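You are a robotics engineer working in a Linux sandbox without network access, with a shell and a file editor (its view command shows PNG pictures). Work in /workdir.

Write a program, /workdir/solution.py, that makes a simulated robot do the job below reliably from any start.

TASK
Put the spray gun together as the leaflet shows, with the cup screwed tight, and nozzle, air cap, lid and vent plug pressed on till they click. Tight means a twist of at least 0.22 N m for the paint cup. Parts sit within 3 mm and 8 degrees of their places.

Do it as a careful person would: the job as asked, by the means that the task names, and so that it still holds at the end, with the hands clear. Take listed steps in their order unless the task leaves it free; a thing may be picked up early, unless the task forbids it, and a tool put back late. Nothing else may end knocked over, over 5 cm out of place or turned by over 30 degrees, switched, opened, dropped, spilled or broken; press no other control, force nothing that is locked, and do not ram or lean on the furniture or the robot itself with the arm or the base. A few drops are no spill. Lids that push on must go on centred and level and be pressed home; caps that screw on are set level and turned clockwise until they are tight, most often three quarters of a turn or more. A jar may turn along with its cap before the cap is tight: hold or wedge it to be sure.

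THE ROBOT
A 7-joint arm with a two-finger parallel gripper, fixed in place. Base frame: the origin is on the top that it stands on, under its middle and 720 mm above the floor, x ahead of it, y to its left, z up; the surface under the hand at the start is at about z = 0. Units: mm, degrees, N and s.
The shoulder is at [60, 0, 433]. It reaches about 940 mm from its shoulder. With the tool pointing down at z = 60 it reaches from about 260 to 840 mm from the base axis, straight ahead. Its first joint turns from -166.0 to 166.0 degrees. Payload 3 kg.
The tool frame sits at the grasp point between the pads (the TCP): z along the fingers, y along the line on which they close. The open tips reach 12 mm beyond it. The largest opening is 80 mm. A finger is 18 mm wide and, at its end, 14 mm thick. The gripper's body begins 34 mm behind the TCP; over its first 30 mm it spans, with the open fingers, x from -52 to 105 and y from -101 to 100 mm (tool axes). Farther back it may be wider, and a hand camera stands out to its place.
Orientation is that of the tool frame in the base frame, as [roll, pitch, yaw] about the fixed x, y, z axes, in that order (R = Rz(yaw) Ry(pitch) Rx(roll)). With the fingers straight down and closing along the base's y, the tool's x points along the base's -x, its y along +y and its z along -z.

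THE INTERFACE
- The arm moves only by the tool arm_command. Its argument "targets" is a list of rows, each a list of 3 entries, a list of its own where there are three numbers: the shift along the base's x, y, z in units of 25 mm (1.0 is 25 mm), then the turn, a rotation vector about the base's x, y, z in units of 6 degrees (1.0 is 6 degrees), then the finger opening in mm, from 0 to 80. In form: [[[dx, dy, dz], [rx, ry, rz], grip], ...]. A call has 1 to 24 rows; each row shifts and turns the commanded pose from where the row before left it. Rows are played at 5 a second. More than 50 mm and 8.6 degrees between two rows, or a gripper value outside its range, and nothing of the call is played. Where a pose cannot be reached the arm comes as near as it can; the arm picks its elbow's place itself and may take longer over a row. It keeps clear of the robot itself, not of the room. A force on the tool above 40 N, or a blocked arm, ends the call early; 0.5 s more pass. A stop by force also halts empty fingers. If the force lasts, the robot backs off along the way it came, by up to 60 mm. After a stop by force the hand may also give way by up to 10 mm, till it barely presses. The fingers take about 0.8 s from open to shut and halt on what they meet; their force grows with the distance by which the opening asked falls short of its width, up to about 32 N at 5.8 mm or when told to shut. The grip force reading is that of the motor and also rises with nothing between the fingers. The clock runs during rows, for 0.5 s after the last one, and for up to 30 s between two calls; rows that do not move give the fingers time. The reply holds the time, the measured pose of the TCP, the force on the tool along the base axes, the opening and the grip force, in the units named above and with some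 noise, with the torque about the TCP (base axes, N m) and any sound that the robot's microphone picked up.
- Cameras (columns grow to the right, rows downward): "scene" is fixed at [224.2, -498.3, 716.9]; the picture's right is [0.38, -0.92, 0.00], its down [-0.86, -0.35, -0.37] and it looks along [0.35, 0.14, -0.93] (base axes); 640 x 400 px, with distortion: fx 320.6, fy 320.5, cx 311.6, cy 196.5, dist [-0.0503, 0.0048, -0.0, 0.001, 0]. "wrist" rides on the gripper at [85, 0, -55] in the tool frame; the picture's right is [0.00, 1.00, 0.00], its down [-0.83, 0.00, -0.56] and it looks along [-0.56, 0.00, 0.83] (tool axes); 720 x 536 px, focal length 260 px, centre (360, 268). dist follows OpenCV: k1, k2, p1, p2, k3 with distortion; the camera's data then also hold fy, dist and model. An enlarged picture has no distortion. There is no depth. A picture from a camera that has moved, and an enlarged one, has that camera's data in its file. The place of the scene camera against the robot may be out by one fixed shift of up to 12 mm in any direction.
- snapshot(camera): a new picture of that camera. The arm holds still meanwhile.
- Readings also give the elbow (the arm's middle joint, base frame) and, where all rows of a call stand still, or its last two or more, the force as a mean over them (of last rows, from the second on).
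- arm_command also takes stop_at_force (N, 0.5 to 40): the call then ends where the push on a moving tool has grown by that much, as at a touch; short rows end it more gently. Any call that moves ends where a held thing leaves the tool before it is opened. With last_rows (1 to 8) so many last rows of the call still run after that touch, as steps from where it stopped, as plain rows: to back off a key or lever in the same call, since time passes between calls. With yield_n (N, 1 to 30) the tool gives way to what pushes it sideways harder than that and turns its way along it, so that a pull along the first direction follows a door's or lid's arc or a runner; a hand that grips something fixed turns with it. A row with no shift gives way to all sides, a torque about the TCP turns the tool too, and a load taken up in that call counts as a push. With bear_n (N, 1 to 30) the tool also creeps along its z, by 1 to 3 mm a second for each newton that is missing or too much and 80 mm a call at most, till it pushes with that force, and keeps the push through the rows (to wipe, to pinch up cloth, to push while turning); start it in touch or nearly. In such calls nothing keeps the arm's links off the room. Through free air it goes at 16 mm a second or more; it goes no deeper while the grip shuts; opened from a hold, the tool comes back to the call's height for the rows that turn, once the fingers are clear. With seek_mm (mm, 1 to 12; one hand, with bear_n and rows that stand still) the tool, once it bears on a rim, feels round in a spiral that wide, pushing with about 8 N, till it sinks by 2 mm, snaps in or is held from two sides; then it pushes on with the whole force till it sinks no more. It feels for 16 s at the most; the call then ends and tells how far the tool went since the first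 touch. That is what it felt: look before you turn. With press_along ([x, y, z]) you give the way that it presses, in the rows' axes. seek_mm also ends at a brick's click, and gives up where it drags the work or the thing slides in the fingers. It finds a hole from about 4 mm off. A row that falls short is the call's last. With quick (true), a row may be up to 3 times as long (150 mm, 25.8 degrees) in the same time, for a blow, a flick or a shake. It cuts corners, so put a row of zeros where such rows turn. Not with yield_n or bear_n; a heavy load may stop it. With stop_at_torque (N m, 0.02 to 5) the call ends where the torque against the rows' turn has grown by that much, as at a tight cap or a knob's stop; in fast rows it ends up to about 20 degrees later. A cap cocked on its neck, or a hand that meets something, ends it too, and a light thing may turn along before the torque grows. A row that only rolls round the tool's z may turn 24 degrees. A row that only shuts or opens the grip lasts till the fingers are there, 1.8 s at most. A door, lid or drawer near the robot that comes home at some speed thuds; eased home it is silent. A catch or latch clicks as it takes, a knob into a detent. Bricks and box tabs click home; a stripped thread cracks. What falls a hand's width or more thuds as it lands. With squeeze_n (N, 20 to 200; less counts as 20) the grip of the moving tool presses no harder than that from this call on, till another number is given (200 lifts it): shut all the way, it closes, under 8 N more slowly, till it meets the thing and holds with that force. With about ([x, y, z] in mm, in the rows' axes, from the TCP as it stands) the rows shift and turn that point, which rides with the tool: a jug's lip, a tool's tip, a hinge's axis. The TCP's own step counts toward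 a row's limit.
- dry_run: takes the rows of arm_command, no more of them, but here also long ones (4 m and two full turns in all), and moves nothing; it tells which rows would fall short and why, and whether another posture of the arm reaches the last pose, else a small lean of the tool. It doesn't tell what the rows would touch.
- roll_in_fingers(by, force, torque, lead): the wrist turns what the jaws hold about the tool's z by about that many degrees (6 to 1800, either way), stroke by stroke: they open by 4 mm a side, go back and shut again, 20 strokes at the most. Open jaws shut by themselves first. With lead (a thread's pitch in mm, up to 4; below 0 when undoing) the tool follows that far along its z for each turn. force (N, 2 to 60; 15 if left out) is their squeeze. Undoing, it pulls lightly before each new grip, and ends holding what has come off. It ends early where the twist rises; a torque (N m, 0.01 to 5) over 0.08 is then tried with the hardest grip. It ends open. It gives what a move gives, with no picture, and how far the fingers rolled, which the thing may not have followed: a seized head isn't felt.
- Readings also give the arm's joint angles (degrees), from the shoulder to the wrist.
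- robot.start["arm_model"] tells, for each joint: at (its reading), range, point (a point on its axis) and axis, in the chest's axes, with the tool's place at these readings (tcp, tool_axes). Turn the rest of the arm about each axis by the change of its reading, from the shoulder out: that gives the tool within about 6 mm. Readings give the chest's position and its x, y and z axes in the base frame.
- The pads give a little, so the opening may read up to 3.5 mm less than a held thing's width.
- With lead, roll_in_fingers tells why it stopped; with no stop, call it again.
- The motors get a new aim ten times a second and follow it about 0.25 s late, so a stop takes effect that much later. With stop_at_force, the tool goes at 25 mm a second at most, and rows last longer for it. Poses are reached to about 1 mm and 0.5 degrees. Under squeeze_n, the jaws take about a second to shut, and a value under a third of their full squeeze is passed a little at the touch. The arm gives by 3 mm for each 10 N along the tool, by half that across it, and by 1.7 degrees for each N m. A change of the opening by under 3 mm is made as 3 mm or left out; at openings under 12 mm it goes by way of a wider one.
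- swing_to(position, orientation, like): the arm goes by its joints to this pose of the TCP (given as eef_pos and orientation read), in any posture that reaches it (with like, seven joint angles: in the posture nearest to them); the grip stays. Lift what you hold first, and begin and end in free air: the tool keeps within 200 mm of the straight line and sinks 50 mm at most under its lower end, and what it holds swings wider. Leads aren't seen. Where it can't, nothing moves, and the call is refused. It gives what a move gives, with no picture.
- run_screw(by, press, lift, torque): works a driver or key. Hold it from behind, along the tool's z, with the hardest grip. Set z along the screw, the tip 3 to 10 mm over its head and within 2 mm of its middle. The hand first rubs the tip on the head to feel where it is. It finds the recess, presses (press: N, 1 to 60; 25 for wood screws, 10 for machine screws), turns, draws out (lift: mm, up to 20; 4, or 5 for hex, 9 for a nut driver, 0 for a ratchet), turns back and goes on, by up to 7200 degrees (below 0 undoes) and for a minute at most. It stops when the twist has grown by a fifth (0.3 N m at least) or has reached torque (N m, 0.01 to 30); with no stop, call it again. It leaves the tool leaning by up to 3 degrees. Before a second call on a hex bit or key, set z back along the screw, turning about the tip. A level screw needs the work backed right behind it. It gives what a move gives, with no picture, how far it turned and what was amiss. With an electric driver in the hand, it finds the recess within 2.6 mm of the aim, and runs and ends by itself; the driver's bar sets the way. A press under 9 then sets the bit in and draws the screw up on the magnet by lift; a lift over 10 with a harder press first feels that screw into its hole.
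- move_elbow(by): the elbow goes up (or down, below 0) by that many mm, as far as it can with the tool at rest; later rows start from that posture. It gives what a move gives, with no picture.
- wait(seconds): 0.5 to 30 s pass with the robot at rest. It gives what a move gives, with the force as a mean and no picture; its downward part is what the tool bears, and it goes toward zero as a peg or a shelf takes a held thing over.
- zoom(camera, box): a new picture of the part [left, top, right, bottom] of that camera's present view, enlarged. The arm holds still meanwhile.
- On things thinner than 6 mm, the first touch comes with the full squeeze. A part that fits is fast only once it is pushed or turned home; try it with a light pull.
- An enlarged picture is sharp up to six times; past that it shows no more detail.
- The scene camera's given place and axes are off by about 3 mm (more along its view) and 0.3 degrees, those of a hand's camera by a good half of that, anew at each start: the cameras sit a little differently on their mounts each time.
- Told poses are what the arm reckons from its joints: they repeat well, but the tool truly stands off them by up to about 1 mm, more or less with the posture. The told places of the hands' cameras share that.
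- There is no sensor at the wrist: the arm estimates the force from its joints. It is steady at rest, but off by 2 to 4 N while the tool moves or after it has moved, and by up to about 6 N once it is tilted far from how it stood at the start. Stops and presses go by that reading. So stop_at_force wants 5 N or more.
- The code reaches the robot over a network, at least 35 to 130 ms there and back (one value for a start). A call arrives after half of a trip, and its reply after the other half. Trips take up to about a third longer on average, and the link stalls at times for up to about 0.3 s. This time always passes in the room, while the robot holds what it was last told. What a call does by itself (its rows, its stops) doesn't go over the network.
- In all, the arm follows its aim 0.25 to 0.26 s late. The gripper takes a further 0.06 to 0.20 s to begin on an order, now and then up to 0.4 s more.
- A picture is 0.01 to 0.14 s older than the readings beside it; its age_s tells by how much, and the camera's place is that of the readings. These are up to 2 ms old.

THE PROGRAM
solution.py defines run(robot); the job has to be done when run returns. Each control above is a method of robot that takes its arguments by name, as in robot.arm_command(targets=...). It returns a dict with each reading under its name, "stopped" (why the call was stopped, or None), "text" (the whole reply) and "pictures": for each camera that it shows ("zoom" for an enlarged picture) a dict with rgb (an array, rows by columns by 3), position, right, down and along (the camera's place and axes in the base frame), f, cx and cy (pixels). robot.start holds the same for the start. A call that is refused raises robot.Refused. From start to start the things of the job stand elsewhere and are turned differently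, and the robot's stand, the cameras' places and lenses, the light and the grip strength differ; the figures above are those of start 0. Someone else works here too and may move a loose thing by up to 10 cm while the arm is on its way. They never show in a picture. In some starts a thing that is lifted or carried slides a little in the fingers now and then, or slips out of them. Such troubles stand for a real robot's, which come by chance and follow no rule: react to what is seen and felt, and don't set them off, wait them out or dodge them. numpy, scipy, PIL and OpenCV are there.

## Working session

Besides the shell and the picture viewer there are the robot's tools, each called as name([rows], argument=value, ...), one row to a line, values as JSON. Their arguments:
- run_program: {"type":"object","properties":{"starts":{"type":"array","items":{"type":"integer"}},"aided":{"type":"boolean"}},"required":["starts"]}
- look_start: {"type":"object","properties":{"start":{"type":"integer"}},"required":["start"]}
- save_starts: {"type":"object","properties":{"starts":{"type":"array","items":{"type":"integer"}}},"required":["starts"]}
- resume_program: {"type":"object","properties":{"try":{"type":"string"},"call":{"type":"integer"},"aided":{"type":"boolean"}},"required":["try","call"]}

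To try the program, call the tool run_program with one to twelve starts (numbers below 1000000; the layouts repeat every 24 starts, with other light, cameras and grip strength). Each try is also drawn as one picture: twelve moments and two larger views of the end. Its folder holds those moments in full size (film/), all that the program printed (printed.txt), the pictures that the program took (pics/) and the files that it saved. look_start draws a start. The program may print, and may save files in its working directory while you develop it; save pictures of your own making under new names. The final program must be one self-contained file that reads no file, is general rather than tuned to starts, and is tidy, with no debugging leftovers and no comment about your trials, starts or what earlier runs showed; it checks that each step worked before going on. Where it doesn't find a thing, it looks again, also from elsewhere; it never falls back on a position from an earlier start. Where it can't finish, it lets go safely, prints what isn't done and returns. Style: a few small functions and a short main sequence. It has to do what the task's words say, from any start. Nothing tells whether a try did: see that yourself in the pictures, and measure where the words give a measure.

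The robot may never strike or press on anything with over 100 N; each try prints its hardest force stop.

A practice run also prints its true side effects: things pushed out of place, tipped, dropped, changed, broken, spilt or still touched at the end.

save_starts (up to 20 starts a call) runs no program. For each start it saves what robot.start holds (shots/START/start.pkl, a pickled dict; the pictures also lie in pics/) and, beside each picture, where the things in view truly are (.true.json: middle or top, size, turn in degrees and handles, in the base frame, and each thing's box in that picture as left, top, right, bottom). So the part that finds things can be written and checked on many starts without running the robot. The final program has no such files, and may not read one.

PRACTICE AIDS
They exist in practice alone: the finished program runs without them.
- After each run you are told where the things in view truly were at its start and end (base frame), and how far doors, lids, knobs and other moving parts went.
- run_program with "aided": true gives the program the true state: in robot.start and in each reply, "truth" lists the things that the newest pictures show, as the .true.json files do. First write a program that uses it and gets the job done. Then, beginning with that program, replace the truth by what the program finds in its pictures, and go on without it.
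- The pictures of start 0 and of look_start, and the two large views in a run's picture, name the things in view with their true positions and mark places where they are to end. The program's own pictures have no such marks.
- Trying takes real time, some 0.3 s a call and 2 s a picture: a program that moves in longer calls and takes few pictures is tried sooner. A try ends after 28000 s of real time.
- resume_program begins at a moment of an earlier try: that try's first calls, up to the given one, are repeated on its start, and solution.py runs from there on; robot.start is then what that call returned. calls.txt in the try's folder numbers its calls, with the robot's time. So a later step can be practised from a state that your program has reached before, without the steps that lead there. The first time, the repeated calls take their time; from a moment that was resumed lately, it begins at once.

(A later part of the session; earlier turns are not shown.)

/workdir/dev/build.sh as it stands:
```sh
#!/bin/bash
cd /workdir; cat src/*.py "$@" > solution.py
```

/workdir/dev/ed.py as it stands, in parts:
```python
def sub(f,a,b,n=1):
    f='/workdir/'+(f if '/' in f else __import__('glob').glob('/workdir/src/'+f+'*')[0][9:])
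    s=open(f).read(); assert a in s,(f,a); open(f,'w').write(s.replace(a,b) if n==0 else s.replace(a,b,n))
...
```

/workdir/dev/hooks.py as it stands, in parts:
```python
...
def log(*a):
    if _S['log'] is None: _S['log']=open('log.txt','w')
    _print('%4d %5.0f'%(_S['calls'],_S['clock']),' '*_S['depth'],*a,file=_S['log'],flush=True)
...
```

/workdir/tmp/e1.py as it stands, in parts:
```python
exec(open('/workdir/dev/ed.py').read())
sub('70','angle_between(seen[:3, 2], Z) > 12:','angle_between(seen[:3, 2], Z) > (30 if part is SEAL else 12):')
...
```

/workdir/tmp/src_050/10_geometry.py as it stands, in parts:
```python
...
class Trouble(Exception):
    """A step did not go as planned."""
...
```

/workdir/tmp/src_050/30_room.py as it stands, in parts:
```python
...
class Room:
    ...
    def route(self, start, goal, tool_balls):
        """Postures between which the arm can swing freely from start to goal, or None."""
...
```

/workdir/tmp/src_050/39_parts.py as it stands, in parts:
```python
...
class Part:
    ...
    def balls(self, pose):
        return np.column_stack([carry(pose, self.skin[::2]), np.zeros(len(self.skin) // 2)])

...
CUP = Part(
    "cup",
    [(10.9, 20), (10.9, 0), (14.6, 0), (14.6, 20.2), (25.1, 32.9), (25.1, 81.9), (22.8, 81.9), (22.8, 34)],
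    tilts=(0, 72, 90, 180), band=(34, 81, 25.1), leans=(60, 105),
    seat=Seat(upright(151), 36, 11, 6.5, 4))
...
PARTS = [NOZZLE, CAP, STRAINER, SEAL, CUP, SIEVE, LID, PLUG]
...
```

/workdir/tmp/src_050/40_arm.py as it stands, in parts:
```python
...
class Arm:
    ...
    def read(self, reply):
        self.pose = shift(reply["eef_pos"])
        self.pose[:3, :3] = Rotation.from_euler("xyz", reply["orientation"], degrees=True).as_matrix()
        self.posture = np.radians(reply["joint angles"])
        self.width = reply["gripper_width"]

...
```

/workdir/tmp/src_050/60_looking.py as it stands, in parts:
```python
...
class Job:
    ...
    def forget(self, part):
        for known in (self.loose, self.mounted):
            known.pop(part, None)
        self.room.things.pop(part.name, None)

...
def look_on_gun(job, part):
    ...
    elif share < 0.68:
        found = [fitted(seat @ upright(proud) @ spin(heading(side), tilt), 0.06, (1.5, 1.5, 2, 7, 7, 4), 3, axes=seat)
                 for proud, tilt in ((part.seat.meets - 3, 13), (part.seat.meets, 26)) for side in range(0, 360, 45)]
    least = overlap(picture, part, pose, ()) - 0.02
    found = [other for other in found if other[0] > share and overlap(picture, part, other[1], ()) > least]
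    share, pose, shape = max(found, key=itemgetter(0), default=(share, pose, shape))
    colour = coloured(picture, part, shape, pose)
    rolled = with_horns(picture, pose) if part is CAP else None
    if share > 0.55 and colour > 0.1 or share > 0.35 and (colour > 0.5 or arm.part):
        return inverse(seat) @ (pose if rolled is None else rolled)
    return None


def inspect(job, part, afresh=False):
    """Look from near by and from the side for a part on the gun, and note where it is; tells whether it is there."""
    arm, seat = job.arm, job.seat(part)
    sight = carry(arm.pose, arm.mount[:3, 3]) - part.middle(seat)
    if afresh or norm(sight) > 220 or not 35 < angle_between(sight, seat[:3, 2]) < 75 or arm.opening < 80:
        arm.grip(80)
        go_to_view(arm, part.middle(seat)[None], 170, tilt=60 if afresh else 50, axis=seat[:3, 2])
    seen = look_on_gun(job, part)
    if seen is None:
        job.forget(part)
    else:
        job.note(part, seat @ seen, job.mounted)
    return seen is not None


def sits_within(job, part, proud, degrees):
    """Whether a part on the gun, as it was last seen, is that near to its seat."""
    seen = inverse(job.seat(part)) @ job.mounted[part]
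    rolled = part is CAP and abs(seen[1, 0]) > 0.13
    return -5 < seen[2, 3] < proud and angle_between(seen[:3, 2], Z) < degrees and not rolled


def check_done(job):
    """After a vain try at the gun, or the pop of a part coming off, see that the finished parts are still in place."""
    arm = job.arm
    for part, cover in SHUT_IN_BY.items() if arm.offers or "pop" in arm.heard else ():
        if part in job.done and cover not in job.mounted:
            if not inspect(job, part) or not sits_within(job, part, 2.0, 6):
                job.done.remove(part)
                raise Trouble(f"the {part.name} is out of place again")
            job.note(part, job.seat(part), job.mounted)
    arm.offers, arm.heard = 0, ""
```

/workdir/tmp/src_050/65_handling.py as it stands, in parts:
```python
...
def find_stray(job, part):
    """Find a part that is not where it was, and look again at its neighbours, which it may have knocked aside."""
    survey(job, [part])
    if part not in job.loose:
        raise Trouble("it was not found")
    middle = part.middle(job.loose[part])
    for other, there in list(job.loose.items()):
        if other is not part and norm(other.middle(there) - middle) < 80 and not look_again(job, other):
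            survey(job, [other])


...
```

View /workdir/tmp/a.png

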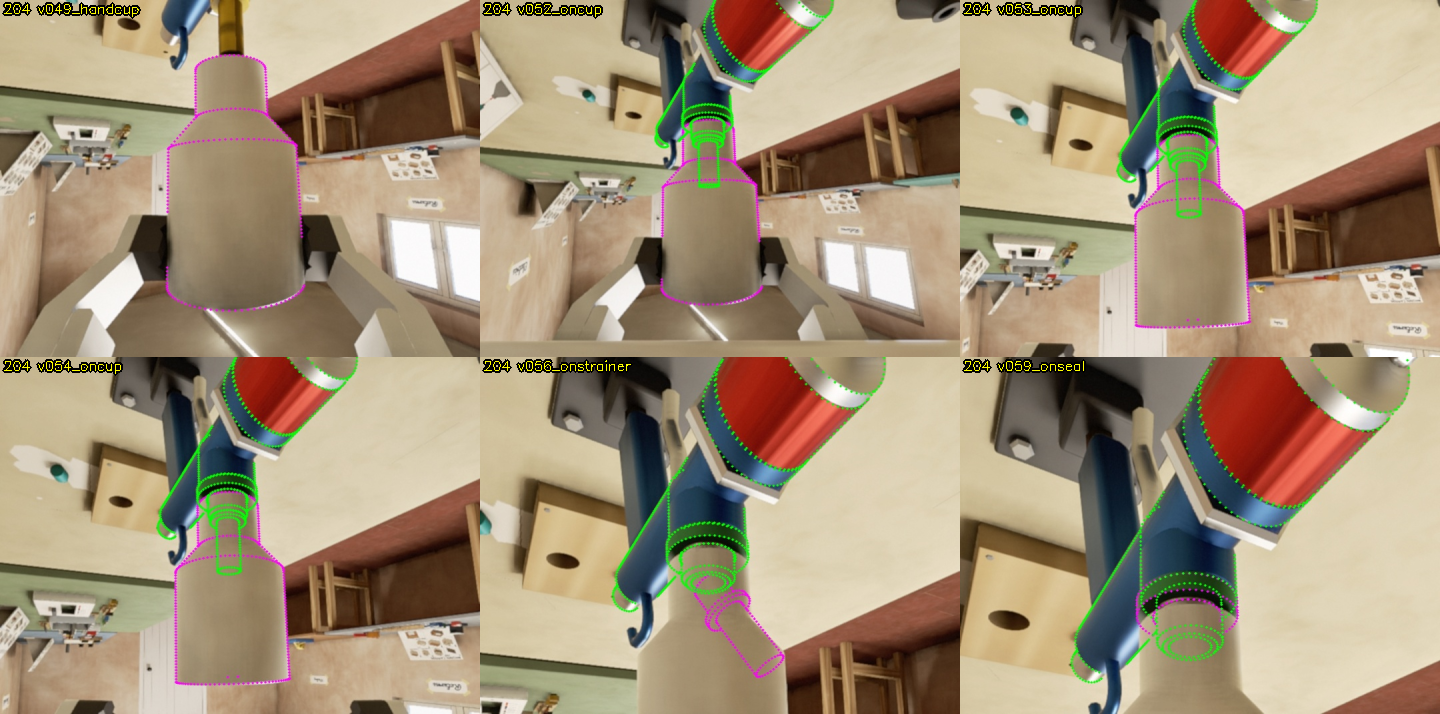

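```bash
cd /workdir; cat src/30_room.py src/40_arm.py
```

```text
# ---------------------------------------------------------------- obstacles and paths

Block = namedtuple("Block", "pose half round")


def box(pose, low, high):
    low, high = np.array(low, float), np.array(high, float)
    return Block(pose @ shift((low + high) / 2), (high - low) / 2, False)


def rod(pose, start, end, radius):
    start, end = np.array(start, float), np.array(end, float)
    return Block(pose @ frame((start + end) / 2, end - start), np.array([radius, radius, norm(end - start) / 2]), True)


def block_distance(block, points):
    p = np.abs(local(block.pose, points))
    if block.round:
        over = np.column_stack([np.hypot(p[:, 0], p[:, 1]), p[:, 2]]) - block.half[1:]
    else:
        over = p - block.half
    return norm(np.maximum(over, 0)) + np.minimum(over.max(1), 0)


def gap_to(blocks, centres, radii, far=40.0):
    """For each set of balls (sets, balls, 3), its clearance from the blocks, up to far."""
    points, radii = centres.reshape(-1, 3), np.tile(radii, len(centres))
    low, high = (points - radii[:, None] - far).T.copy(), (points + radii[:, None] + far).T.copy()
    gaps = np.full(len(points), far)
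    for block in blocks:
        middle, extent = block.pose[:3, 3], np.abs(block.pose[:3, :3]) @ block.half
        near = np.flatnonzero(low[2] < middle[2] + extent[2])
        for k in range(3):
            near = near[(low[k, near] < middle[k] + extent[k]) & (high[k, near] > middle[k] - extent[k])]
        if len(near):
            gaps[near] = np.minimum(gaps[near], block_distance(block, points[near]) - radii[near])
    return gaps.reshape(len(centres), -1).min(1)


def shadowed(eye, points, blocks):
    """Which points lie behind one of the blocks, seen from the eye."""
    hidden = np.zeros(len(points), bool)
    for block in blocks:
        start, ends = local(block.pose, eye), local(block.pose, points)
        with np.errstate(divide="ignore", invalid="ignore"):
            times = (np.array([-block.half, block.half])[:, None] - start) / (ends - start)
        enter, leave = times.min(0).max(1), times.max(0).min(1)
        hidden |= (enter < leave) & (leave > 0) & (enter < 1)
    return hidden


STAND = [box(BASE, (-198, -130, 72), (149, 219, 101)), rod(BASE, (10, 0, 0), (10, 0, 75), 115),
         rod(BASE, (-160, 172, 100), (-160, 172, 1300), 28), rod(BASE, (-160, 172, 100), (-160, 172, 116), 46),
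         rod(BASE, (60, 0, 100), (60, 0, 245), 100), box(BASE, (-98, -92, 100), (70, 92, 200))]
CLUTTER_HEIGHT = 40.0


class Room:
    """Everything that the arm has to keep clear of, as named lists of blocks, and the tool poses that did no good."""

    def __init__(self, scene_camera):
        self.things = {"stand": STAND, "table": [box(BASE, (-2000, -2000, -200), (2000, 2000, 0))],
                       "scene camera": [box(shift(scene_camera), (-45, -45, -35), (45, 45, 400))]}
        self.failed, self.random = [], np.random.default_rng(0)

    def blocks(self, without=()):
        return [block for name, blocks in self.things.items() if name not in without for block in blocks]

    def reluctance(self, poses):
        """A cost for tool poses that are like those that did no good."""
        costs = np.zeros(len(poses))
        for old in self.failed:
            costs += 4 * np.exp(-np.square((poses - old)[:, :3] / [0.5, 0.5, 0.5, 18]).sum((1, 2)))
        return costs

    def tool_gap(self, poses, balls, without=()):
        """The clearance of balls that ride on the tool, for an array of tool poses."""
        if not len(poses):
            return np.zeros(0)
        centres = np.einsum("nij,kj->nki", poses[:, :3, :3], balls[:, :3]) + poses[:, None, :3, 3]
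        return gap_to(self.blocks(without), centres, balls[:, 3], far=15.0)

    def arm_gap(self, postures, tool_balls, with_tool=True):
        """The clearance of the arm from the room and from itself, for an array of postures."""
        links = link_balls(postures, tool_balls)

        def joined(*which):
            return np.concatenate([links[k][0] for k in which], 1), np.concatenate([links[k][1] for k in which])

        def apart(one, other):
            return (norm(one[0][:, :, None] - other[0][:, None]) - one[1][:, None] - other[1]).min((1, 2))

        big = tool_balls[:, 3] > 10
        hand = links[6][0][:, big], links[6][1][big]
        gaps = [gap_to(self.blocks(), *joined(2, 3, 4, 5)) - link_margin(postures),
                apart(joined(4, 5), joined(0, 1)), apart(hand, joined(0, 1, 2, 3)) - 5,
                apart(hand, (links[4][0][:, :4], links[4][1][:4])) + 10]
        if with_tool:
            gaps.append(gap_to(self.blocks(), *links[6]))
        return np.min(gaps, 0)

    def gaps_along(self, posture, poses, tool_balls, with_tool=True):
        """The clearance of the arm in a posture, and at each of the poses as it moves straight on through them."""
        postures = [posture[None]]
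        for pose in poses:
            postures.append(follow(postures[-1], pose)[0])
        return self.arm_gap(np.vstack(postures), tool_balls, with_tool)

    def route(self, start, goal, tool_balls):
        """Postures between which the arm can swing freely from start to goal, or None."""
        def gap(postures):
            axes, origins = link_frames(postures)
            lowest = (axes[6][:, 2] @ tool_balls[:, :3].T - tool_balls[:, 3]).min(1) + origins[6][:, 2]
            return np.minimum(self.arm_gap(postures, tool_balls), np.maximum(lowest - CLUTTER_HEIGHT, 3))

        at_ends = gap(np.array([start, goal]))

        def free(a, b):
            steps = np.linspace(a, b, int(np.degrees(np.abs(b - a).max()) / 1.5) + 2)
            from_ends = np.degrees(np.abs(steps[:, None] - [start, goal]).max(2))
            needed = np.minimum(18.0, (at_ends - 1.5 + 0.5 * from_ends).min(1))
            return all((gap(steps[k]) >= needed[k]).all() for k in (slice(2, None, 5), slice(None)) if len(steps[k]))

        path = [start, goal] if free(start, goal) else self.grow_trees(start, goal, free)
        if path is None:
            return None
        short = [0]
        while short[-1] < len(path) - 1:
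            here = short[-1]
            short.append(next(k for k in range(len(path) - 1, here, -1) if k == here + 1 or free(path[here], path[k])))
        return [path[k] for k in short]

    def grow_trees(self, start, goal, free):
        """Grow a tree of postures from each end until the two meet."""
        trees = [[[start]], [[goal]]]
        for count in range(1, 1500):
            own, other = trees[count % 2], trees[1 - count % 2]
            aim = start + self.random.random() * (goal - start) + self.random.normal(0, 0.35 + count % 700 / 500, 7)
            aim = np.clip(aim, JOINT_RANGE[:, 0] + 0.08, JOINT_RANGE[:, 1] - 0.08)
            branch = min(own, key=lambda b: norm(b[-1] - aim))
            new = branch[-1] + unit(aim - branch[-1]) * min(norm(aim - branch[-1]), self.random.uniform(0.2, 0.9))
            if not free(branch[-1], new):
                continue
            own.append(branch + [new])
            for meeting in sorted(other, key=lambda b: norm(b[-1] - new))[:2]:
                if free(new, meeting[-1]):
                    path = own[-1] + meeting[::-1]
                    return path if count % 2 == 0 else path[::-1]
        return None

    def low_way(self, start, end, turn, tool_balls):
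        """Tool poses from start to end, turning as given and no higher than the things in between ask for, or None."""
        move = end[:3, 3] - start[:3, 3]
        shares = np.linspace(0, 1, int(max(norm(move[:2]) / 19, norm(turn) / 6)) + 2)
        poses = np.array([moved(start, share * move, share * turn) for share in shares])
        poses[:, 2, 3] = CLUTTER_HEIGHT - (poses[:, 2, :3] @ tool_balls[:, :3].T - tool_balls[:, 3]).min(1)
        blocked = np.arange(len(poses))
        for _ in range(35):
            blocked = blocked[self.tool_gap(poses[blocked], tool_balls) < 14]
            poses[blocked, 2, 3] += 10
        heights = np.concatenate([[start[2, 3]], poses[:, 2, 3], [end[2, 3]]])
        apart = np.abs(np.arange(len(heights)) - np.arange(1, len(heights) - 1)[:, None])
        poses[:, 2, 3] = (heights - 18 * np.maximum(apart - 1, 0)).max(1)
        way = [start] + [pose for a, b in zip([start, *poses], [*poses, end]) for pose in in_steps(a, b, 27, 7)]
        gaps = self.tool_gap(np.array(way), tool_balls)
        return way if gaps.min() > min(6, gaps[0], gaps[-1]) - 1 else None

    def postures_along(self, poses, tool_balls, first=None):
        """The postures from which straight moves lead through the poses, the postures they end in, and their costs."""
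        first = postures = postures_for(poses[0]) if first is None else first
        costs = strain(first)
        for k, pose in enumerate(poses):
            if not len(postures):
                break
            after, there = follow(postures, pose) if k else (postures, True)
            gaps = self.arm_gap(after, tool_balls, with_tool=False)
            good = there & (joint_room(after) > 2.5) & (gaps > 0) & (np.abs(after - postures).max(1) < 0.8)
            costs = np.maximum(costs, strain(after) + np.maximum(0, 1 - gaps / 20))
            first, postures, costs = first[good], after[good], costs[good]
        return first, postures, costs


def is_gentle(start, goal):
    """Whether the tool stays near the straight line in a swing from one posture to the other."""
    tool = link_frames(np.linspace(start, goal, 13))[1][6]
    straight = np.linspace(tool[0], tool[-1], 13)
    return norm(tool - straight).max() < 110 and tool[:, 2].min() > straight[:, 2].min() - 25


# ---------------------------------------------------------------- the arm

MOUNT = frame((85, 0, -55), (-0.5623, 0, 0.8269), Y)
LENS = (259.6, 360.0, 268.0)
PICTURE_SIZE = np.array([720, 536])


def tool_for_view(target, look, up, distance):
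    """The tool pose at which the hand camera sees the target in the part of its picture that the hand leaves free."""
    camera = frame(target - unit(look) * distance, look, np.cross(up, look)) @ spin(X, -10)
    return camera @ inverse(MOUNT)


class Arm:
    """Moves the robot and keeps its latest readings.

    part is what it holds, held that part's pose in the tool frame, offers how often it was brought to the gun so held.
    """

    def __init__(self, robot, room):
        self.robot, self.room = robot, room
        self.opening, self.heard, self.table_colour = 80.0, "", TABLE_COLOUR
        self.part, self.held, self.offers = None, None, 0
        self.read(robot.start)
        self.aim = self.pose
        self.told_mount = inverse(self.pose) @ Picture(robot.start["pictures"]["wrist"]).pose
        self.mount = self.told_mount

    def read(self, reply):
        self.pose = shift(reply["eef_pos"])
        self.pose[:3, :3] = Rotation.from_euler("xyz", reply["orientation"], degrees=True).as_matrix()
        self.posture = np.radians(reply["joint angles"])
        self.width = reply["gripper_width"]

    def call(self, control, **arguments):
        try:
            reply = getattr(self.robot, control)(**arguments)
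        except self.robot.Refused as refusal:
            raise NoWay(f"{control} was refused: {refusal}") from None
        self.heard += "".join(line for line in reply.get("text", "").splitlines() if line.startswith("heard"))
        if "eef_pos" in reply:
            self.read(reply)
        if reply.get("stopped") or control in ("swing_to", "roll_in_fingers"):
            self.aim = self.pose
        if self.part and (self.width < 3 or "left the tool" in (reply.get("stopped") or "")):
            self.part = None
            raise Trouble("it is not in the fingers")
        return reply

    def balls(self):
        return np.vstack([hand_balls(self.width), self.part.balls(self.held)]) if self.part else hand_balls(self.width)

    def proud_of(self, seat):
        """How far the part in the fingers is from a seat, along the seat's axis."""
        return local(seat, (self.pose @ self.held)[:3, 3])[2]

    def rows_through(self, poses):
        steps = [difference(a, b) for a, b in zip([self.aim, *poses], poses)]
        return [[(move / 25).tolist(), (turn / 6).tolist(), self.opening] for move, turn in steps]

    def can_follow(self, poses):
        """Whether the links stay clear on a straight move through the poses, and the robot finds them in reach."""
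        poses = poses[::-1][::(len(poses) + 23) // 24][::-1]
        gaps = self.room.gaps_along(self.posture, poses, self.balls(), with_tool=False)
        if gaps.min() < min(-5, gaps[0] - 2):
            return False
        return "would fall short" not in self.call("dry_run", targets=self.rows_through(poses))

    def trace(self, poses, **options):
        """Move the arm's aim through poses, a row for each; gives the reason if it was stopped."""
        if not self.can_follow(poses):
            raise Trouble("the arm cannot go that way")
        rows, self.aim = self.rows_through(poses), poses[-1]
        for first in range(0, len(rows), 24):
            stopped = self.call("arm_command", targets=rows[first:first + 24], **options)["stopped"]
            if stopped:
                return stopped
        return None

    def line(self, pose, step=25.0, turn=7.0, **options):
        """Move the arm's aim straight to a pose, by at most step mm and turn degrees a row."""
        return self.trace(in_steps(self.aim, pose, step, turn), **options)

    def move(self, pose, step=25.0, **options):
        """Move straight to a pose through what should be free air."""
        for allowed in (2.5, 6.0):
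            stopped = self.line(pose, step, **options)
            if stopped:
                raise Trouble("a move was stopped: " + stopped)
            if norm(self.pose[:3, 3] - pose[:3, 3]) < allowed:
                return
            self.aim = self.pose
        raise Trouble("a move fell short")

    def settle(self, pose):
        """Bring the tool exactly to a pose close by, in free air."""
        for _ in range(4):
            move, rotation = difference(self.pose, pose)
            if norm(move) < 0.3 and norm(rotation) < 0.4:
                break
            self.line(moved(self.aim, 0.7 * move, 0.7 * rotation), step=2.0, turn=2.0)

    def rest(self, count=1, **options):
        self.call("arm_command", targets=[[[0, 0, 0], [0, 0, 0], self.opening]] * count, **options)

    def push(self, direction, force, most=17.9):
        """Go on slowly along a direction till the push has grown by that force; tells whether it did."""
        farthest = shift(most * unit(direction)) @ self.aim
        return bool(self.line(farthest, step=max(0.75, most / 23.9), stop_at_force=force))

    def bear(self, direction, force, rows=3, **options):
        """Creep along a direction till the tool pushes with that force."""
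        self.rest(rows, bear_n=force, press_along=unit(direction).tolist(), **options)
        self.aim = self.pose

    def grip(self, opening):
        if opening != self.opening:
            self.opening = float(opening)
            self.rest()

    def swing(self, start, goal, splits=5):
        """Swing by the joints from one posture to another; in halves if the swing is wide or the robot refuses it."""
        axes, origins = link_frames(goal[None])
        try:
            if not is_gentle(start, goal):
                raise NoWay("a swing is too wide")
            reply = self.call("swing_to", position=origins[6][0].tolist(), like=np.degrees(goal).tolist(),
                              orientation=Rotation.from_matrix(axes[6][0]).as_euler("xyz", degrees=True).tolist())
        except NoWay:
            if not splits:
                raise
            self.swing(start, (start + goal) / 2, splits - 1)
            self.swing((start + goal) / 2, goal, splits - 1)
            return
        if reply["stopped"]:
            raise Trouble("a swing was stopped: " + reply["stopped"])

    def travel(self, pose, posture):
        """Swing to a tool pose, in this posture, round all obstacles."""
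        path = self.room.route(self.posture, posture, self.balls())
        if path is None:
            raise NoWay("no free path")
        for start, goal in zip(path, path[1:]):
            self.swing(start, goal)
        if norm(self.pose[:3, 3] - pose[:3, 3]) > 5:
            raise NoWay("a swing fell short")

    def choose(self, options, balls=None, effort=40):
        """Of (cost, poses) options, the index and the first posture of the cheapest that the arm can follow."""
        balls = self.balls() if balls is None else balls
        found = []
        for index in np.argsort([cost for cost, _ in options]):
            cost, poses = options[index]
            if found and (cost > min(found)[0] or len(found) >= effort):
                break
            postures, _, costs = self.room.postures_along(poses, balls)
            if len(postures):
                costs = cost + costs + 0.1 * norm(postures - self.posture)
                found.append((costs.min(), index, postures[np.argmin(costs)]))
        return sorted(found)

    def go_to_best(self, options):
        """Travel to the first pose of the best option that works; gives that option's index."""
        problem = NoWay("out of reach")
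        for _, index, posture in self.choose(options)[:4]:
            try:
                self.travel(options[index][1][0], posture)
                return index
            except NoWay as trouble:
                problem = trouble
        raise problem

    def carry_to_best(self, options):
        """Like go_to_best, but slowly and low over the table if the arm can, since a part may slip."""
        balls, turns, found = self.balls(), [], []
        for index, (cost, poses) in enumerate(options):
            short = difference(self.pose, poses[0])[1]
            turns += [(cost + norm(turn) / 150, index, turn)
                      for turn in (short, short - 360 * unit(short)) if norm(turn) < 250]
        for cost, index, turn in sorted(turns, key=itemgetter(0))[:24]:
            if found and cost > min(found)[0] - 0.5:
                break
            way = self.room.low_way(self.pose, options[index][1][0], turn, balls)
            ends = self.room.postures_along(way, balls, self.posture[None])[1] if way else []
            costs = self.room.postures_along(options[index][1], balls, ends)[2] if len(ends) else []
            found += [(cost + end_cost, len(found), index, way) for end_cost in costs]
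        for *_, index, way in sorted(found)[:3]:
            poses = options[index][1]
            if self.can_follow(way[1:] + poses[1:]):
                if self.trace(way[1:]):
                    raise Trouble("it was stopped on its way")
                return index
        return self.go_to_best(options)

    def picture(self, points=None):
        """A picture of the hand camera at rest, enlarged so that it just holds the points."""
        self.rest()
        if points is None:
            picture = Picture(self.call("snapshot", camera="wrist")["pictures"]["wrist"])
        else:
            seen = local(self.pose @ self.mount, points)
            pixels = np.clip(LENS[0] * seen[:, :2] / np.maximum(seen[:, 2:], 20) + LENS[1:], 0, PICTURE_SIZE)
            size = PICTURE_SIZE * np.clip(((np.ptp(pixels, axis=0) + 12) / PICTURE_SIZE).max(), 1 / 6, 1)
            corner = np.clip((pixels.min(0) + pixels.max(0) - size) / 2, 0, PICTURE_SIZE - size)
            area = np.concatenate([corner, corner + size]).round().astype(int).tolist()
            picture = Picture(self.call("zoom", camera="wrist", box=area)["pictures"]["zoom"])
        picture.tool = picture.pose @ inverse(self.told_mount)
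        picture.pose = picture.tool @ self.mount
        picture.opening, picture.table_colour = self.width, self.table_colour
        return picture
```

```bash
cd /workdir; grep -c 'a swing was stopped' runs/0[345]*/printed.txt | grep -v ':0'; echo; grep -H 'look_on_gun' runs/04[2-9]*/log.txt runs/050*/log.txt | grep -v HELD | awk '{for(i=1;i<=NF;i++) if($i=="col"){s=$(i-1);c=$(i+1)} if(s>0.3 && s<0.6 && c>0.03) print}' | sed 's/  */ /g; s/runs.//; s/.log.txt//' | cut -c1-150; echo; grep -h 'look_in_hand' runs/04[5-9]*/log.txt runs/050*/log.txt | sed -E 's/.*\] ([0-9]\.[0-9][0-9]) ([0-9.]*) w .* v[0-9]+_hand([a-z]+).*/\3 \2/' | sort -k1,1 -k2,2n | awk '{if($1!=p){printf "\n%s:",$1;n=0;p=$1} if(n++<14) printf " %s",$2}'; echo; echo; grep -h 'look_on_gun' runs/04[5-9]*/log.txt runs/050*/log.txt | grep HELD | sed -E 's/.* ([0-9]\.[0-9][0-9]) col ([0-9.]+) .* v[0-9]+_on([a-z]+).*/\3 \1/' | sort -k1,1 -k2,2n | awk '{if($1!=p){printf "\n%s:",$1;n=0;p=$1} if(n++<14) printf " %s",$2}'; echo;echo;  grep -h 'look_before_taking' runs/04[5-9]*/log.txt runs/050*/log.txt | sed -E 's/.*\] ([0-9]\.[0-9][0-9]) ([0-9.]*) .*v[0-9]+_pre([a-z]+).*/\3 \2/' | sort -k1,1 -k2,2n | awk '{if($1!=p){printf "\n%s:",$1;n=0;p=$1} if(n++<14) printf " %s",$2}'
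```

```text
runs/034_start87/printed.txt:3
runs/050_start204/printed.txt:27

042_start136: 778 982 look_on_gun None 0.33 col 0.18 tilt -1.0 [ 171.34 130.69 -226.05] v124_onlid 2.0s
043_start143: 778 906 look_on_gun None 0.39 col 0.06 tilt -1.0 [-260.96 -15.54 -237. ] v100_onventplug 1.4s
043_start146: 744 927 look_on_gun None 0.33 col 0.27 tilt -1.0 [-492.09 -436.87 -945.05] v103_onlid 2.4s
043_start149: 231 242 look_on_gun None 0.37 col 0.09 tilt -1.0 [ -78.46 -129.75 -109. ] v032_onaircap 1.1s
044_start150: 484 602 look_on_gun [0.06 0.06 0.07] 0.55 col 0.15 tilt 1.5 [-2.41 1.21 11.25] v062_onseal 1.0s
044_start152: 482 511 look_on_gun None 0.40 col 0.21 tilt -1.0 [-286.16 -14.47 -148.95] v057_oncup 1.8s
044_start154:1033 1321 look_on_gun [-0.06 -0.11 -1.19] 0.52 col 0.64 tilt 2.0 [-1.27 5.78 6. ] v163_onventplug 1.4s
044_start158: 229 245 look_on_gun None 0.43 col 0.11 tilt -1.0 [ -76.28 103.35 -107. ] v029_onaircap 1.2s
045_start168: 338 317 look_on_gun [-0.26 1.56 13.31] 0.53 col 0.53 tilt 29.7 v040_onseal 1.2s
045_start168: 340 319 look_on_gun [-0.26 1.58 13.33] 0.52 col 0.56 tilt 29.2 v041_onseal 1.2s
045_start168: 372 354 look_on_gun None 0.44 col 0.49 tilt -1.0 v042_onseal 1.2s
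045_start168: 374 356 look_on_gun None 0.43 col 0.36 tilt -1.0 v043_onseal 1.2s
045_start168: 376 358 look_on_gun [ 0.19 -1.11 9.37] 0.48 col 0.70 tilt 17.7 v044_onstrainer 1.0s
045_start168: 378 360 look_on_gun [ 0.15 -0.45 8.79] 0.47 col 0.69 tilt 17.0 v045_onstrainer 1.1s
045_start168: 380 362 look_on_gun [ 0.09 -0.46 8.83] 0.46 col 0.70 tilt 17.0 v046_onstrainer 1.1s
046_start121: 133 128 look_on_gun [ 0.05 -0.04 0.66] 0.59 col 0.74 tilt 0.9 [1.58 0.32 0. ] v014_onnozzle 0.9s
050_start204: 413 440 look_on_gun None 0.55 col 0.22 tilt -1.0 v053_oncup 1.8s
050_start204: 415 443 look_on_gun None 0.55 col 0.25 tilt -1.0 v054_oncup 1.7s
050_start204: 425 453 look_on_gun [-0.28 0.52 0.03] 0.55 col 0.54 tilt 1.5 v059_onseal 1.0s


aircap: 0.37 0.78 0.79 0.79 0.79 0.79 0.80 0.80 0.80 0.80 0.80 0.80 0.81 0.81
cup: 0.12 0.21 0.23 0.27 0.28 0.31 0.39 0.48 0.49 0.50 0.52 0.54 0.54 0.55
lid: 0.72 0.72 0.73 0.73 0.74 0.74 0.74 0.74 0.75 0.75 0.75 0.75 0.75 0.76
nozzle: 0.68 0.71 0.71 0.71 0.72 0.72 0.72 0.72 0.72 0.72 0.72 0.73 0.73 0.73
seal: 0.56 0.60 0.62 0.62 0.63 0.63 0.63 0.64 0.64 0.64 0.64 0.64 0.64 0.65
sieve: 0.68 0.69 0.70 0.70 0.70 0.71 0.71 0.72 0.72 0.72 0.72 0.72 0.72 0.73
strainer: 0.50 0.73 0.75 0.75 0.75 0.75 0.75 0.75 0.76 0.76 0.76 0.76 0.76 0.76
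ventplug: 0.29 0.30 0.32 0.33 0.33 0.33 0.34 0.34 0.34 0.37 0.37 0.40 0.40 0.44


aircap: 0.75 0.75 0.75 0.75 0.76 0.77 0.77 0.77 0.77 0.78 0.78 0.78 0.79 0.79
cup: 0.48 0.49 0.49 0.50 0.51 0.51 0.52 0.53 0.53 0.54 0.54 0.55 0.55 0.55
lid: 0.70 0.74 0.74 0.75 0.76 0.76 0.76 0.77 0.77 0.77 0.77 0.78 0.78 0.78
nozzle: 0.64 0.65 0.65 0.66 0.67 0.69 0.69 0.69 0.70 0.71 0.71 0.71 0.71 0.71
seal: 0.64 0.64 0.65 0.66 0.67 0.68 0.68 0.68 0.69 0.69 0.69 0.70 0.70 0.70
sieve: 0.71 0.73 0.73 0.75 0.75 0.75 0.75 0.75 0.76 0.77 0.77 0.77 0.78 0.78
strainer: 0.59 0.65 0.67 0.67 0.70 0.70 0.70 0.70 0.73 0.73 0.74 0.75 0.75 0.75
ventplug: 0.76 0.78 0.78 0.79 0.79 0.80 0.80 0.82 0.82 0.82 0.83 0.84 0.85 0.86


aircap: 0.76 0.77 0.79 0.79 0.79 0.79 0.79 0.79 0.79 0.79 0.80 0.80 0.80 0.80
cup: 0.61 0.61 0.63 0.66 0.67 0.67 0.67 0.68 0.68 0.68 0.69 0.69 0.69 0.70
lid: 0.77 0.77 0.77 0.78 0.79 0.80 0.80 0.80 0.81 0.81 0.81 0.81 0.81 0.81
nozzle: 0.75 0.76 0.76 0.78 0.79 0.79 0.79 0.79 0.80 0.80 0.80 0.80 0.80 0.81
seal: 0.23 0.47 0.66 0.66 0.75 0.75 0.76 0.76 0.76 0.77 0.77 0.77 0.77 0.77
sieve: 0.62 0.80 0.80 0.82 0.82 0.82 0.82 0.83 0.83 0.83 0.83 0.83 0.84 0.84
strainer: 0.77 0.78 0.79 0.79 0.80 0.80 0.80 0.81 0.81 0.81 0.81 0.81 0.81 0.81
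ventplug: 0.71 0.71 0.72 0.73 0.75 0.80 0.80 0.80 0.81 0.81 0.81 0.82 0.82 0.82
```

```bash
cd /workdir; python dev/an.py 050 2>&1 | cut -c1-200 | head -70; sed -n '1,40p' src/10_geometry.py
```

```text
195 
196 air cap[!it is not in the fingers.@161 onNone@168]
197 vent plug[tilt10.2@599 limit@619]
198 vent plug[lay]
199 seal[preF@239] sieve[!it is not in the fingers.@435 onNone@439] vent plug[handF@595 lay]
200 
201 strainer[!it is not in the fingers.@214 onNone@218 lay] cup[lay !it is not in the fingers.@434] vent plug[lay !it is not in the fingers.@656]
202 vent plug[handF@578 lay tilt12.2@657]
203 cup[lay] vent plug[lay tilt11.4@675]
204 STOP[onNone@413 !it is not on the gun.@413 onNone@415 onNone@419 !the strainer is out of pla@419 onNone@421 limit@456 limit@456 !it was not found.@477 onNone@480 limit@506 limit@506 limit@507 limi
205 vent plug[lay]
206 sieve[!it is not in the fingers.@439] vent plug[handF@621 lay]
"""Put the spray gun together: nozzle, air cap, strainer, seal, cup, sieve, lid, vent plug.

Units are mm, N and degrees (joint angles in radians). A pose is a 4 x 4 matrix.
"""
from collections import Counter, namedtuple
from contextlib import suppress
from copy import copy
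from functools import cached_property
from operator import itemgetter

import cv2
import numpy as np
from scipy.linalg import block_diag
from scipy.spatial.transform import Rotation

X, Y, Z = np.eye(3)
BASE = np.eye(4)


class Trouble(Exception):
    """A step did not go as planned."""


class NoWay(Trouble):
    """The arm finds no way to a place."""


# ---------------------------------------------------------------- geometry

def norm(v):
    return np.linalg.norm(v, axis=-1)


def unit(v):
    v = np.asarray(v, float)
    return v / np.maximum(norm(v), 1e-9)[..., None]


def heading(degrees):
    return np.array([np.cos(np.radians(degrees)), np.sin(np.radians(degrees)), 0.0])
```

```bash
cd /workdir; cat > tmp/e.py <<'E'
exec(open('/workdir/dev/ed.py').read())
sub('60','if share > 0.55 and colour > 0.1 or share > 0.35 and (colour > 0.5 or arm.part):','if share > 0.47 and colour > 0.1 or share > 0.35 and (colour > 0.4 or arm.part):')
sub('60','''    """Look from near by and from the side for a part on the gun, and note where it is; tells whether it is there."""
''','''    """Look from near by and from the side for a part on the gun, and note where it is; tells whether it is there.

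    A part that is no longer seen stays in the arm's way till it turns up elsewhere.
    """
''')
sub('60','''    if seen is None:
        job.forget(part)
    else:''','''    if seen is None:
        job.mounted.pop(part, None)
    else:''')
sub('60','''            if not inspect(job, part) or not sits_within(job, part, 2.0, 6):
''','''            if not any(inspect(job, part, afresh) and sits_within(job, part, 2.0, 6) for afresh in (False, True)):
''')
sub('65','''            check_done(job)
            if part not in job.loose:
                find_stray(job, part)
''','''            if part not in job.loose:
                find_stray(job, part)
            check_done(job)
''')
sub('70','''        inspect(job, part)
    if part not in job.mounted:''','''        inspect(job, part, afresh=tries % 2 == 0)
    if part not in job.mounted:''')
sub('40','''        self.part, self.held, self.offers = None, None, 0
''','''        self.part, self.held, self.offers, self.bumps = None, None, 0, 0
''')
sub('40','''        if reply["stopped"]:
            raise Trouble("a swing was stopped''','''        if reply["stopped"]:
            self.bumps += 1
            raise Trouble("a swing was stopped''')
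sub('40','''        path = self.room.route(self.posture, posture, self.balls())
''','''        if self.bumps > 3:
            raise Trouble("something unseen is in the arm's way")
        path = self.room.route(self.posture, posture, self.balls())
''')
E
python tmp/e.py; sed -n '/^def check_done/,$p' src/60_looking.py; grep -n 'swing was' runs/034_start87/printed.txt | cut -c1-220; cat src/50_planning.py
```

```text
def check_done(job):
    """After a vain try at the gun, or the pop of a part coming off, see that the finished parts are still in place."""
    arm = job.arm
    for part, cover in SHUT_IN_BY.items() if arm.offers or "pop" in arm.heard else ():
        if part in job.done and cover not in job.mounted:
            if not any(inspect(job, part, afresh) and sits_within(job, part, 2.0, 6) for afresh in (False, True)):
                job.done.remove(part)
                raise Trouble(f"the {part.name} is out of place again")
            job.note(part, job.seat(part), job.mounted)
    arm.offers, arm.heard = 0, ""


2:Trouble with the vent plug: a swing was stopped: the arm was blocked; the commanded pose is now the measured one.
3:Trouble with the vent plug: a swing was stopped: the arm was blocked (forearm on something outside); the commanded pose is now the measured one.
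4:Trouble with the vent plug: a swing was stopped: the arm was blocked; the commanded pose is now the measured one.
# ---------------------------------------------------------------- choosing how to take and set a part

BACK_OFF = 42.0
LIFT = 14.0
STAND_OFF = 35.0

# The poses in which a part may be let go, the direction from which it comes, and from how far it is guided.
Goal = namedtuple("Goal", "poses out depth is_seat")
Plan = namedtuple("Plan", "cost tool opening posture held")


def tilt_cost(pose):
    return (angle_between(pose[..., :3, 2], -Z) / 75) ** 2


def backed(tool, distance):
    return tool @ shift((0, 0, -distance))


def hovering(tool):
    return shift(LIFT * Z) @ backed(tool, BACK_OFF)


def least_gaps(room, ways, part, opening, width):
    """For each way (ways, poses, 4, 4), the least clearance of the fingers and of the hand's body along it."""
    fingers = np.vstack([hand_balls(opening)[len(HAND_BALLS):], hand_balls(width)[len(HAND_BALLS):]])
    return [room.tool_gap(ways.reshape(-1, 4, 4), balls, [part.name]).reshape(len(ways), -1).min(1)
            for balls in (fingers, HAND_BALLS)]


def seat_goal(part, seat):
    poses = [seat @ upright(part.seat.proud) @ spin(Z, roll) for roll in part.rolls]
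    return Goal(np.array(poses), seat[:3, 2], part.seat.clear, True)


def remoteness(points):
    """How far points lie outside the ring round the robot where it works best."""
    return np.maximum(0, np.abs(norm((points - SHOULDER)[:, :2]) - 490) - 110)


def table_goal(room, bench, part, tilt, near):
    """The goal of letting a part go at this tilt on an open spot of the table, near a point."""
    spots = carry(bench.gun, grid(np.arange(-420, 421, 20), np.arange(-240, 121, 20), [0]))
    space = gap_to(room.blocks(["table", part.name]), (spots + 30 * Z)[:, None], np.zeros(1), far=150.0)
    space -= remoteness(spots) + norm(spots - near) / 10
    spot = spots[np.argmax(space)]
    poses = [shift(spot + Z) @ spin(Z, yaw) @ part.lying(tilt) @ spin(Z, roll)
             for yaw in range(0, 360, 30) for roll in (0, 180)]
    return Goal(np.array(poses), Z, 0.0, False)


def ways_to_set(room, part, goal, held, least=0.2):
    """Options (cost, poses) for bringing a held part to its goal and taking the hand away."""
    tools = goal.poses @ inverse(held)
    out = [shift(goal.out * distance) @ tools for distance in np.linspace(goal.depth + STAND_OFF, 0, 5)]
    back = [backed(tools, distance) for distance in (12, 28, BACK_OFF)]
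    fingers, body = least_gaps(room, np.stack(out + back, 1), part, part.width + 8, part.width)
    costs = tilt_cost(tools) + np.maximum(0, 1 - fingers / 2) + 2 * np.maximum(0, 1 - body / 10)
    if part is CAP:
        horns_off_level = np.abs(90 - angle_between(goal.poses[:, :3, 0], Z))
        costs += horns_off_level / 10
    return [(costs[k], [out[0][k], out[2][k], tools[k], back[-1][k]])
            for k in np.flatnonzero((fingers > least) & (body > least + 2))]


def spread_of(room, part, pose, gripped, grasps, for_seat):
    """Of grasps that differ only by a shift, a spread of those that keep the hand off the table and the gun."""
    helds = np.array([grasp.held for grasp in grasps])
    tools = gripped @ inverse(helds)
    tips = grid([-9, 9], [-part.width / 2 - 17, part.width / 2 + 17], [-7, 12], [1]).T
    good = (tools @ tips)[:, 2].min(1) > carry(pose, part.skin)[:, 2].min() + 0.6
    if for_seat:
        good &= (inverse(helds) @ tips)[:, 2].min(1) > part.band[0] - part.seat.proud
    picked = []
    for k in np.flatnonzero(good):
        if len(picked) < 14 and (norm(helds[picked, :3, 3] - helds[k, :3, 3]) > max(2, part.length / 12)).all():
            picked.append(k)
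    return [grasps[k] for k, gap in zip(picked, room.tool_gap(tools[picked], HAND_BALLS, [part.name])) if gap > 2]


def ways_to_take(room, part, pose, gripped, grasps):
    """Those of the grasps that are free, as (cost, tool pose, opening).

    The part lies at pose, and the closing fingers bring it to the pose gripped.
    """
    if not grasps:
        return []
    tools, skin = gripped @ inverse([grasp.held for grasp in grasps]), carry(pose, part.skin)
    costs = room.reluctance(tools) + [grasp.cost for grasp in grasps]
    between = local(tools[0], skin)
    between = between[(np.abs(between[:, 0]) < 12) & (between[:, 2] < 13)]
    width = max(part.width, 2 * np.abs(between[:, 1]).max(initial=0))
    ways = np.stack([backed(tools, distance) for distance in (0, 5, 10, 16, 24, 33)]
                    + [shift(LIFT * Z) @ backed(tools, distance) for distance in (0, 21, BACK_OFF)], 1)
    hand = hand_balls(width + 1.5)
    centres = np.einsum("nwij,kj->nwki", ways[:, :6, :3, :3], hand[:, :3]) + ways[:, :6, None, :3, 3]
    own = gap_to(part.blocks(pose), centres.reshape(len(tools), -1, 3), np.tile(hand[:, 3], 6), far=1.0)
    carried = np.array([room.tool_gap(way[-3:], part.balls(grasp.held), [part.name]).min()
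                        for grasp, way in zip(grasps, ways)])
    resting = min(0, gap_to(room.blocks([part.name]), skin[None], np.zeros(len(skin)))[0])
    found = []
    for opening, extra in ((min(80.0, width + 12), 0.0), (width + 5, 1.0)):
        fingers, body = least_gaps(room, ways, part, opening, part.width)
        beside = least_gaps(room, shift(3 * Z) @ ways[:, :4], part, opening, part.width)[0]
        total = (costs + extra + np.maximum(0, 1 - fingers / 1.5) + 3 * np.maximum(0, 1 - beside / 3.5)
                 + 3 * np.maximum(0, 1 - body / 12))
        free = (fingers > 0.5) & (body > 2) & (own > 0.5) & (carried > resting - 1) & (width < 75)
        found += [(total[k], tools[k], opening) for k in np.flatnonzero(free)]
    return sorted(found, key=itemgetter(0))


def within_reach(tool):
    wrist = local(tool, SHOULDER) + WRIST_TO_TCP[2] * Z
    return np.hypot(norm(wrist[:2]) + WRIST_TO_TCP[0], wrist[2]) < norm(UPPER_ARM) + norm(FOREARM) + 12


def attitudes(part, pose, loose):
    """(cost, lean, gripped pose) for each way of setting the hand over a part, the likeliest first.

    With loose, the fingers may also come down askew or off centre, and turn or push the part as they shut.
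    """
    standing = abs(pose[2, 2]) > 0.99
    level = pose if standing else frame(pose[:3, 3], pose[:3, 2], np.cross(Z, pose[:3, 2]))
    poses = [(0.0, level @ spin(Z, roll)) for roll in range(0, 360, 10 if standing else 5)]
    if loose:
        middle = carry(pose, Z * sum(part.band[:2]) / 2)
        askew = [(abs(skew) / 20, shift(middle) @ spin(Z, skew) @ shift(-middle) @ level @ spin(Z, roll))
                 for skew in range(-90, 91, 15) for roll in (0, 180)]
        poses += [(cost + abs(offset) / 6, turned @ shift(offset * X))
                  for cost, turned in (poses if standing else askew)
                  for offset in (0, -15, 15, -28, 28) if cost or offset]
    found = []
    for lean, grasps in part.grasps.items():
        release = inverse(grasps[0].held)
        for cost, gripped in poses:
            tool = gripped @ release
            if tool[2, 2] < -0.2 and abs(tool[2, 1]) < 0.7 and within_reach(tool):
                total = cost + abs(lean - part.leans[0]) / 40 + tilt_cost(tool) + 3 * abs(tool[2, 1])
                found.append((total, lean, gripped))
    return sorted(found, key=itemgetter(0))


def plan_taking(arm, part, pose, goal, loose=False):
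    """The best ways to take a part so that it can also be brought to the goal."""
    plans, setting, failures, enough = [], {}, Counter(), np.inf
    for base, lean, gripped in attitudes(part, pose, loose):
        if base > enough:
            break
        if failures[lean] > (40 if part is CAP else 8) or goal.is_seat and lean > part.leans[1]:
            continue
        grasps = spread_of(arm.room, part, pose, gripped, part.grasps[lean], goal.is_seat)
        for cost, tool, opening in ways_to_take(arm.room, part, pose, gripped, grasps)[:3]:
            held = inverse(tool) @ (pose if part is CAP and goal.is_seat else gripped)
            key = tuple(np.round(held[:3] * [10, 10, 10, 0.3]).ravel())
            if key not in setting:
                set_down = arm.choose(ways_to_set(arm.room, part, goal, held), hand_balls(part.width), effort=3)
                setting[key] = set_down[0][0] if set_down else np.inf
            if np.isinf(setting[key]):
                failures[lean] += 1
                continue
            way_down = [hovering(tool), backed(tool, 20), tool]
            for total, _, posture in arm.choose([(base + cost, way_down)], hand_balls(80)):
                plans.append(Plan(total + setting[key], tool, opening, posture, held))
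                enough = min(enough, total - min(cost, 3.5) - 0.2 + (setting[key] if part is CAP else 0))
            break
    return sorted(plans, key=lambda plan: plan.cost)


DOWNWARD = np.array([spin(X, 180) @ spin(Z, turn) @ spin(Y, tilt)
                     for turn, tilt in grid(range(0, 360, 15), (-35, -28, -15, 0, 15, 28, 35, 42, 50))])


def openness(room, part, middle):
    """How much room the hand and the fingers have round and over a part whose middle is at that point."""
    tools, blocks = shift(middle + 8 * Z) @ DOWNWARD[::4], room.blocks(["table", part.name])
    gaps = np.where([within_reach(tool) for tool in tools], room.tool_gap(tools, HAND_BALLS[::-2], [part.name]), -50)
    beside = gap_to(blocks, middle[None, None], np.array([part.radius]), far=20.0)[0]
    over = gap_to(blocks, middle + grid([0], [0], range(80, 140, 8))[None], np.zeros(8))[0]
    return 3 * np.log(np.exp(gaps / 12).mean()) + beside / 10 + over / 12


def open_runs(room, part, pose):
    """The free shifts of a part along the table, with what each gains in openness, the best first."""
    blocks, skin, runs = room.blocks(["table", part.name]), carry(pose, part.skin) + Z, []
    before = openness(room, part, part.middle(pose))
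    for bearing in range(0, 360, 15):
        moves = np.arange(0, 121, 10)[:, None] * heading(bearing)
        gaps = gap_to(blocks, skin + moves[:, None], np.zeros(len(skin)))
        runs += [(openness(room, part, part.middle(pose) + moves[k]) - before - k / 20, moves[k])
                 for k in (1, 2, 3, 5, 8, 12) if gaps[:k + 1].min() > min(0, gaps[0]) - 2]
    return sorted((run for run in runs if run[0] > 0.6), key=itemgetter(0), reverse=True)


def ways_to_push(room, part, pose, move, opening, side):
    """Options (cost, poses) for pushing a part along the table with the finger on that side, or with both (side 0)."""
    way, skin, hand = unit(move), carry(pose, part.skin), hand_balls(opening)
    starts, across = frame(0 * Z, Z, way) @ DOWNWARD, np.cross(Z, way)
    tips = hand[(hand[:, 3] == 0) & (side * hand[:, 1] >= 0), :3] @ starts[:, :3, :3].transpose(0, 2, 1)
    heights = skin[:, 2].min() + 0.6 * min(17.0, part.width, np.ptp(skin[:, 2])) - tips[..., 2].min(1)
    low = tips[..., 2] + heights[:, None] < max(skin[:, 2].max(), skin[:, 2].min() + 8)
    behind = (skin @ way).min() - 3 - np.where(low, tips @ way, -np.inf).max(1)
    aside = (part.middle(pose) - np.average(tips, 1, np.dstack([low] * 3))) @ across
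    starts[:, :3, 3] = np.column_stack([behind, aside, heights]) @ [way, across, Z]
    closing, pointing = starts[:, :3, 1], starts[:, :3, 2]
    costs = tilt_cost(starts) + 3 * (pointing @ way) ** 2 + 2 * np.abs(closing @ way * (closing @ across))
    offsets = (0, -3, 3, -6, 6) if side else (0, -5, 5, -10, 10)
    starts = np.concatenate([shift(offset * across) @ starts for offset in offsets])
    costs = np.concatenate([costs + abs(offset) / 12 + abs(side) / 2 for offset in offsets]) + room.reluctance(starts)
    ways = np.stack([backed(starts, distance) for distance in (BACK_OFF, 20, 8)]
                    + [shift(share ** 2 * move) @ starts for share in np.linspace(0, 1, 9)]
                    + [backed(shift(move) @ starts, BACK_OFF)], 1)
    for step, balls in ((3, hand[::7]), (11, hand[::7]), (3, hand), (5, hand), (2, hand), (1, hand)):
        free = room.tool_gap(ways[:, step], balls, [part.name] * (step > 3)) > 0.5
        ways, costs = ways[free], costs[free]
    ways, costs = ways[np.argsort(costs)[:80]], np.sort(costs)[:80]
    if not len(ways):
        return []
    fingers, body = least_gaps(room, ways, part, opening, opening)
    costs += 2 * np.maximum(0, 1 - fingers / 3) + 3 * np.maximum(0, 1 - body / 12)
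    return [(costs[k], list(ways[k, [0, 3, 9, 11, 12]]))
            for k in np.argsort(costs) if fingers[k] > 0.7 and body[k] > 2][:25]


def plan_pushing(arm, part, pose):
    """The best ways to push a part to where it can be taken, as (cost, opening, poses)."""
    found = []
    for gain, move in open_runs(arm.room, part, pose):
        if found and -2 * gain > min(found, key=itemgetter(0))[0] - 1:
            break
        for opening, side in ((0, 0), (80, 1), (80, -1)):
            options = ways_to_push(arm.room, part, pose, move, opening, side)
            found += [(cost - 2 * gain, opening, options[k][1])
                      for cost, k, _ in arm.choose(options, hand_balls(opening), 2)]
    return sorted(found, key=itemgetter(0))
```

```bash
cd /workdir; cat > dev/stress4.py <<'E'


# ================= stress: the look on the gun is blind now and then
_blind={}
def look_on_gun(job,part,_f=look_on_gun):
    r=_f(job,part)
    if not _blind:
        g=np.random.default_rng(int(abs(job.bench.gun[0,3]*1000)))
        for q in PARTS: _blind[q]=int(g.choice([0,0,1,2]))
        _blind[CUP]=int(g.choice([1,2,3]))
    if r is not None and not job.arm.part and _blind[part]>0:
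        _blind[part]-=1; log('BLIND',part.name); return None
    return r
E
dev/build.sh dev/hooks.py dev/stress4.py
```

```text
(no output)
```

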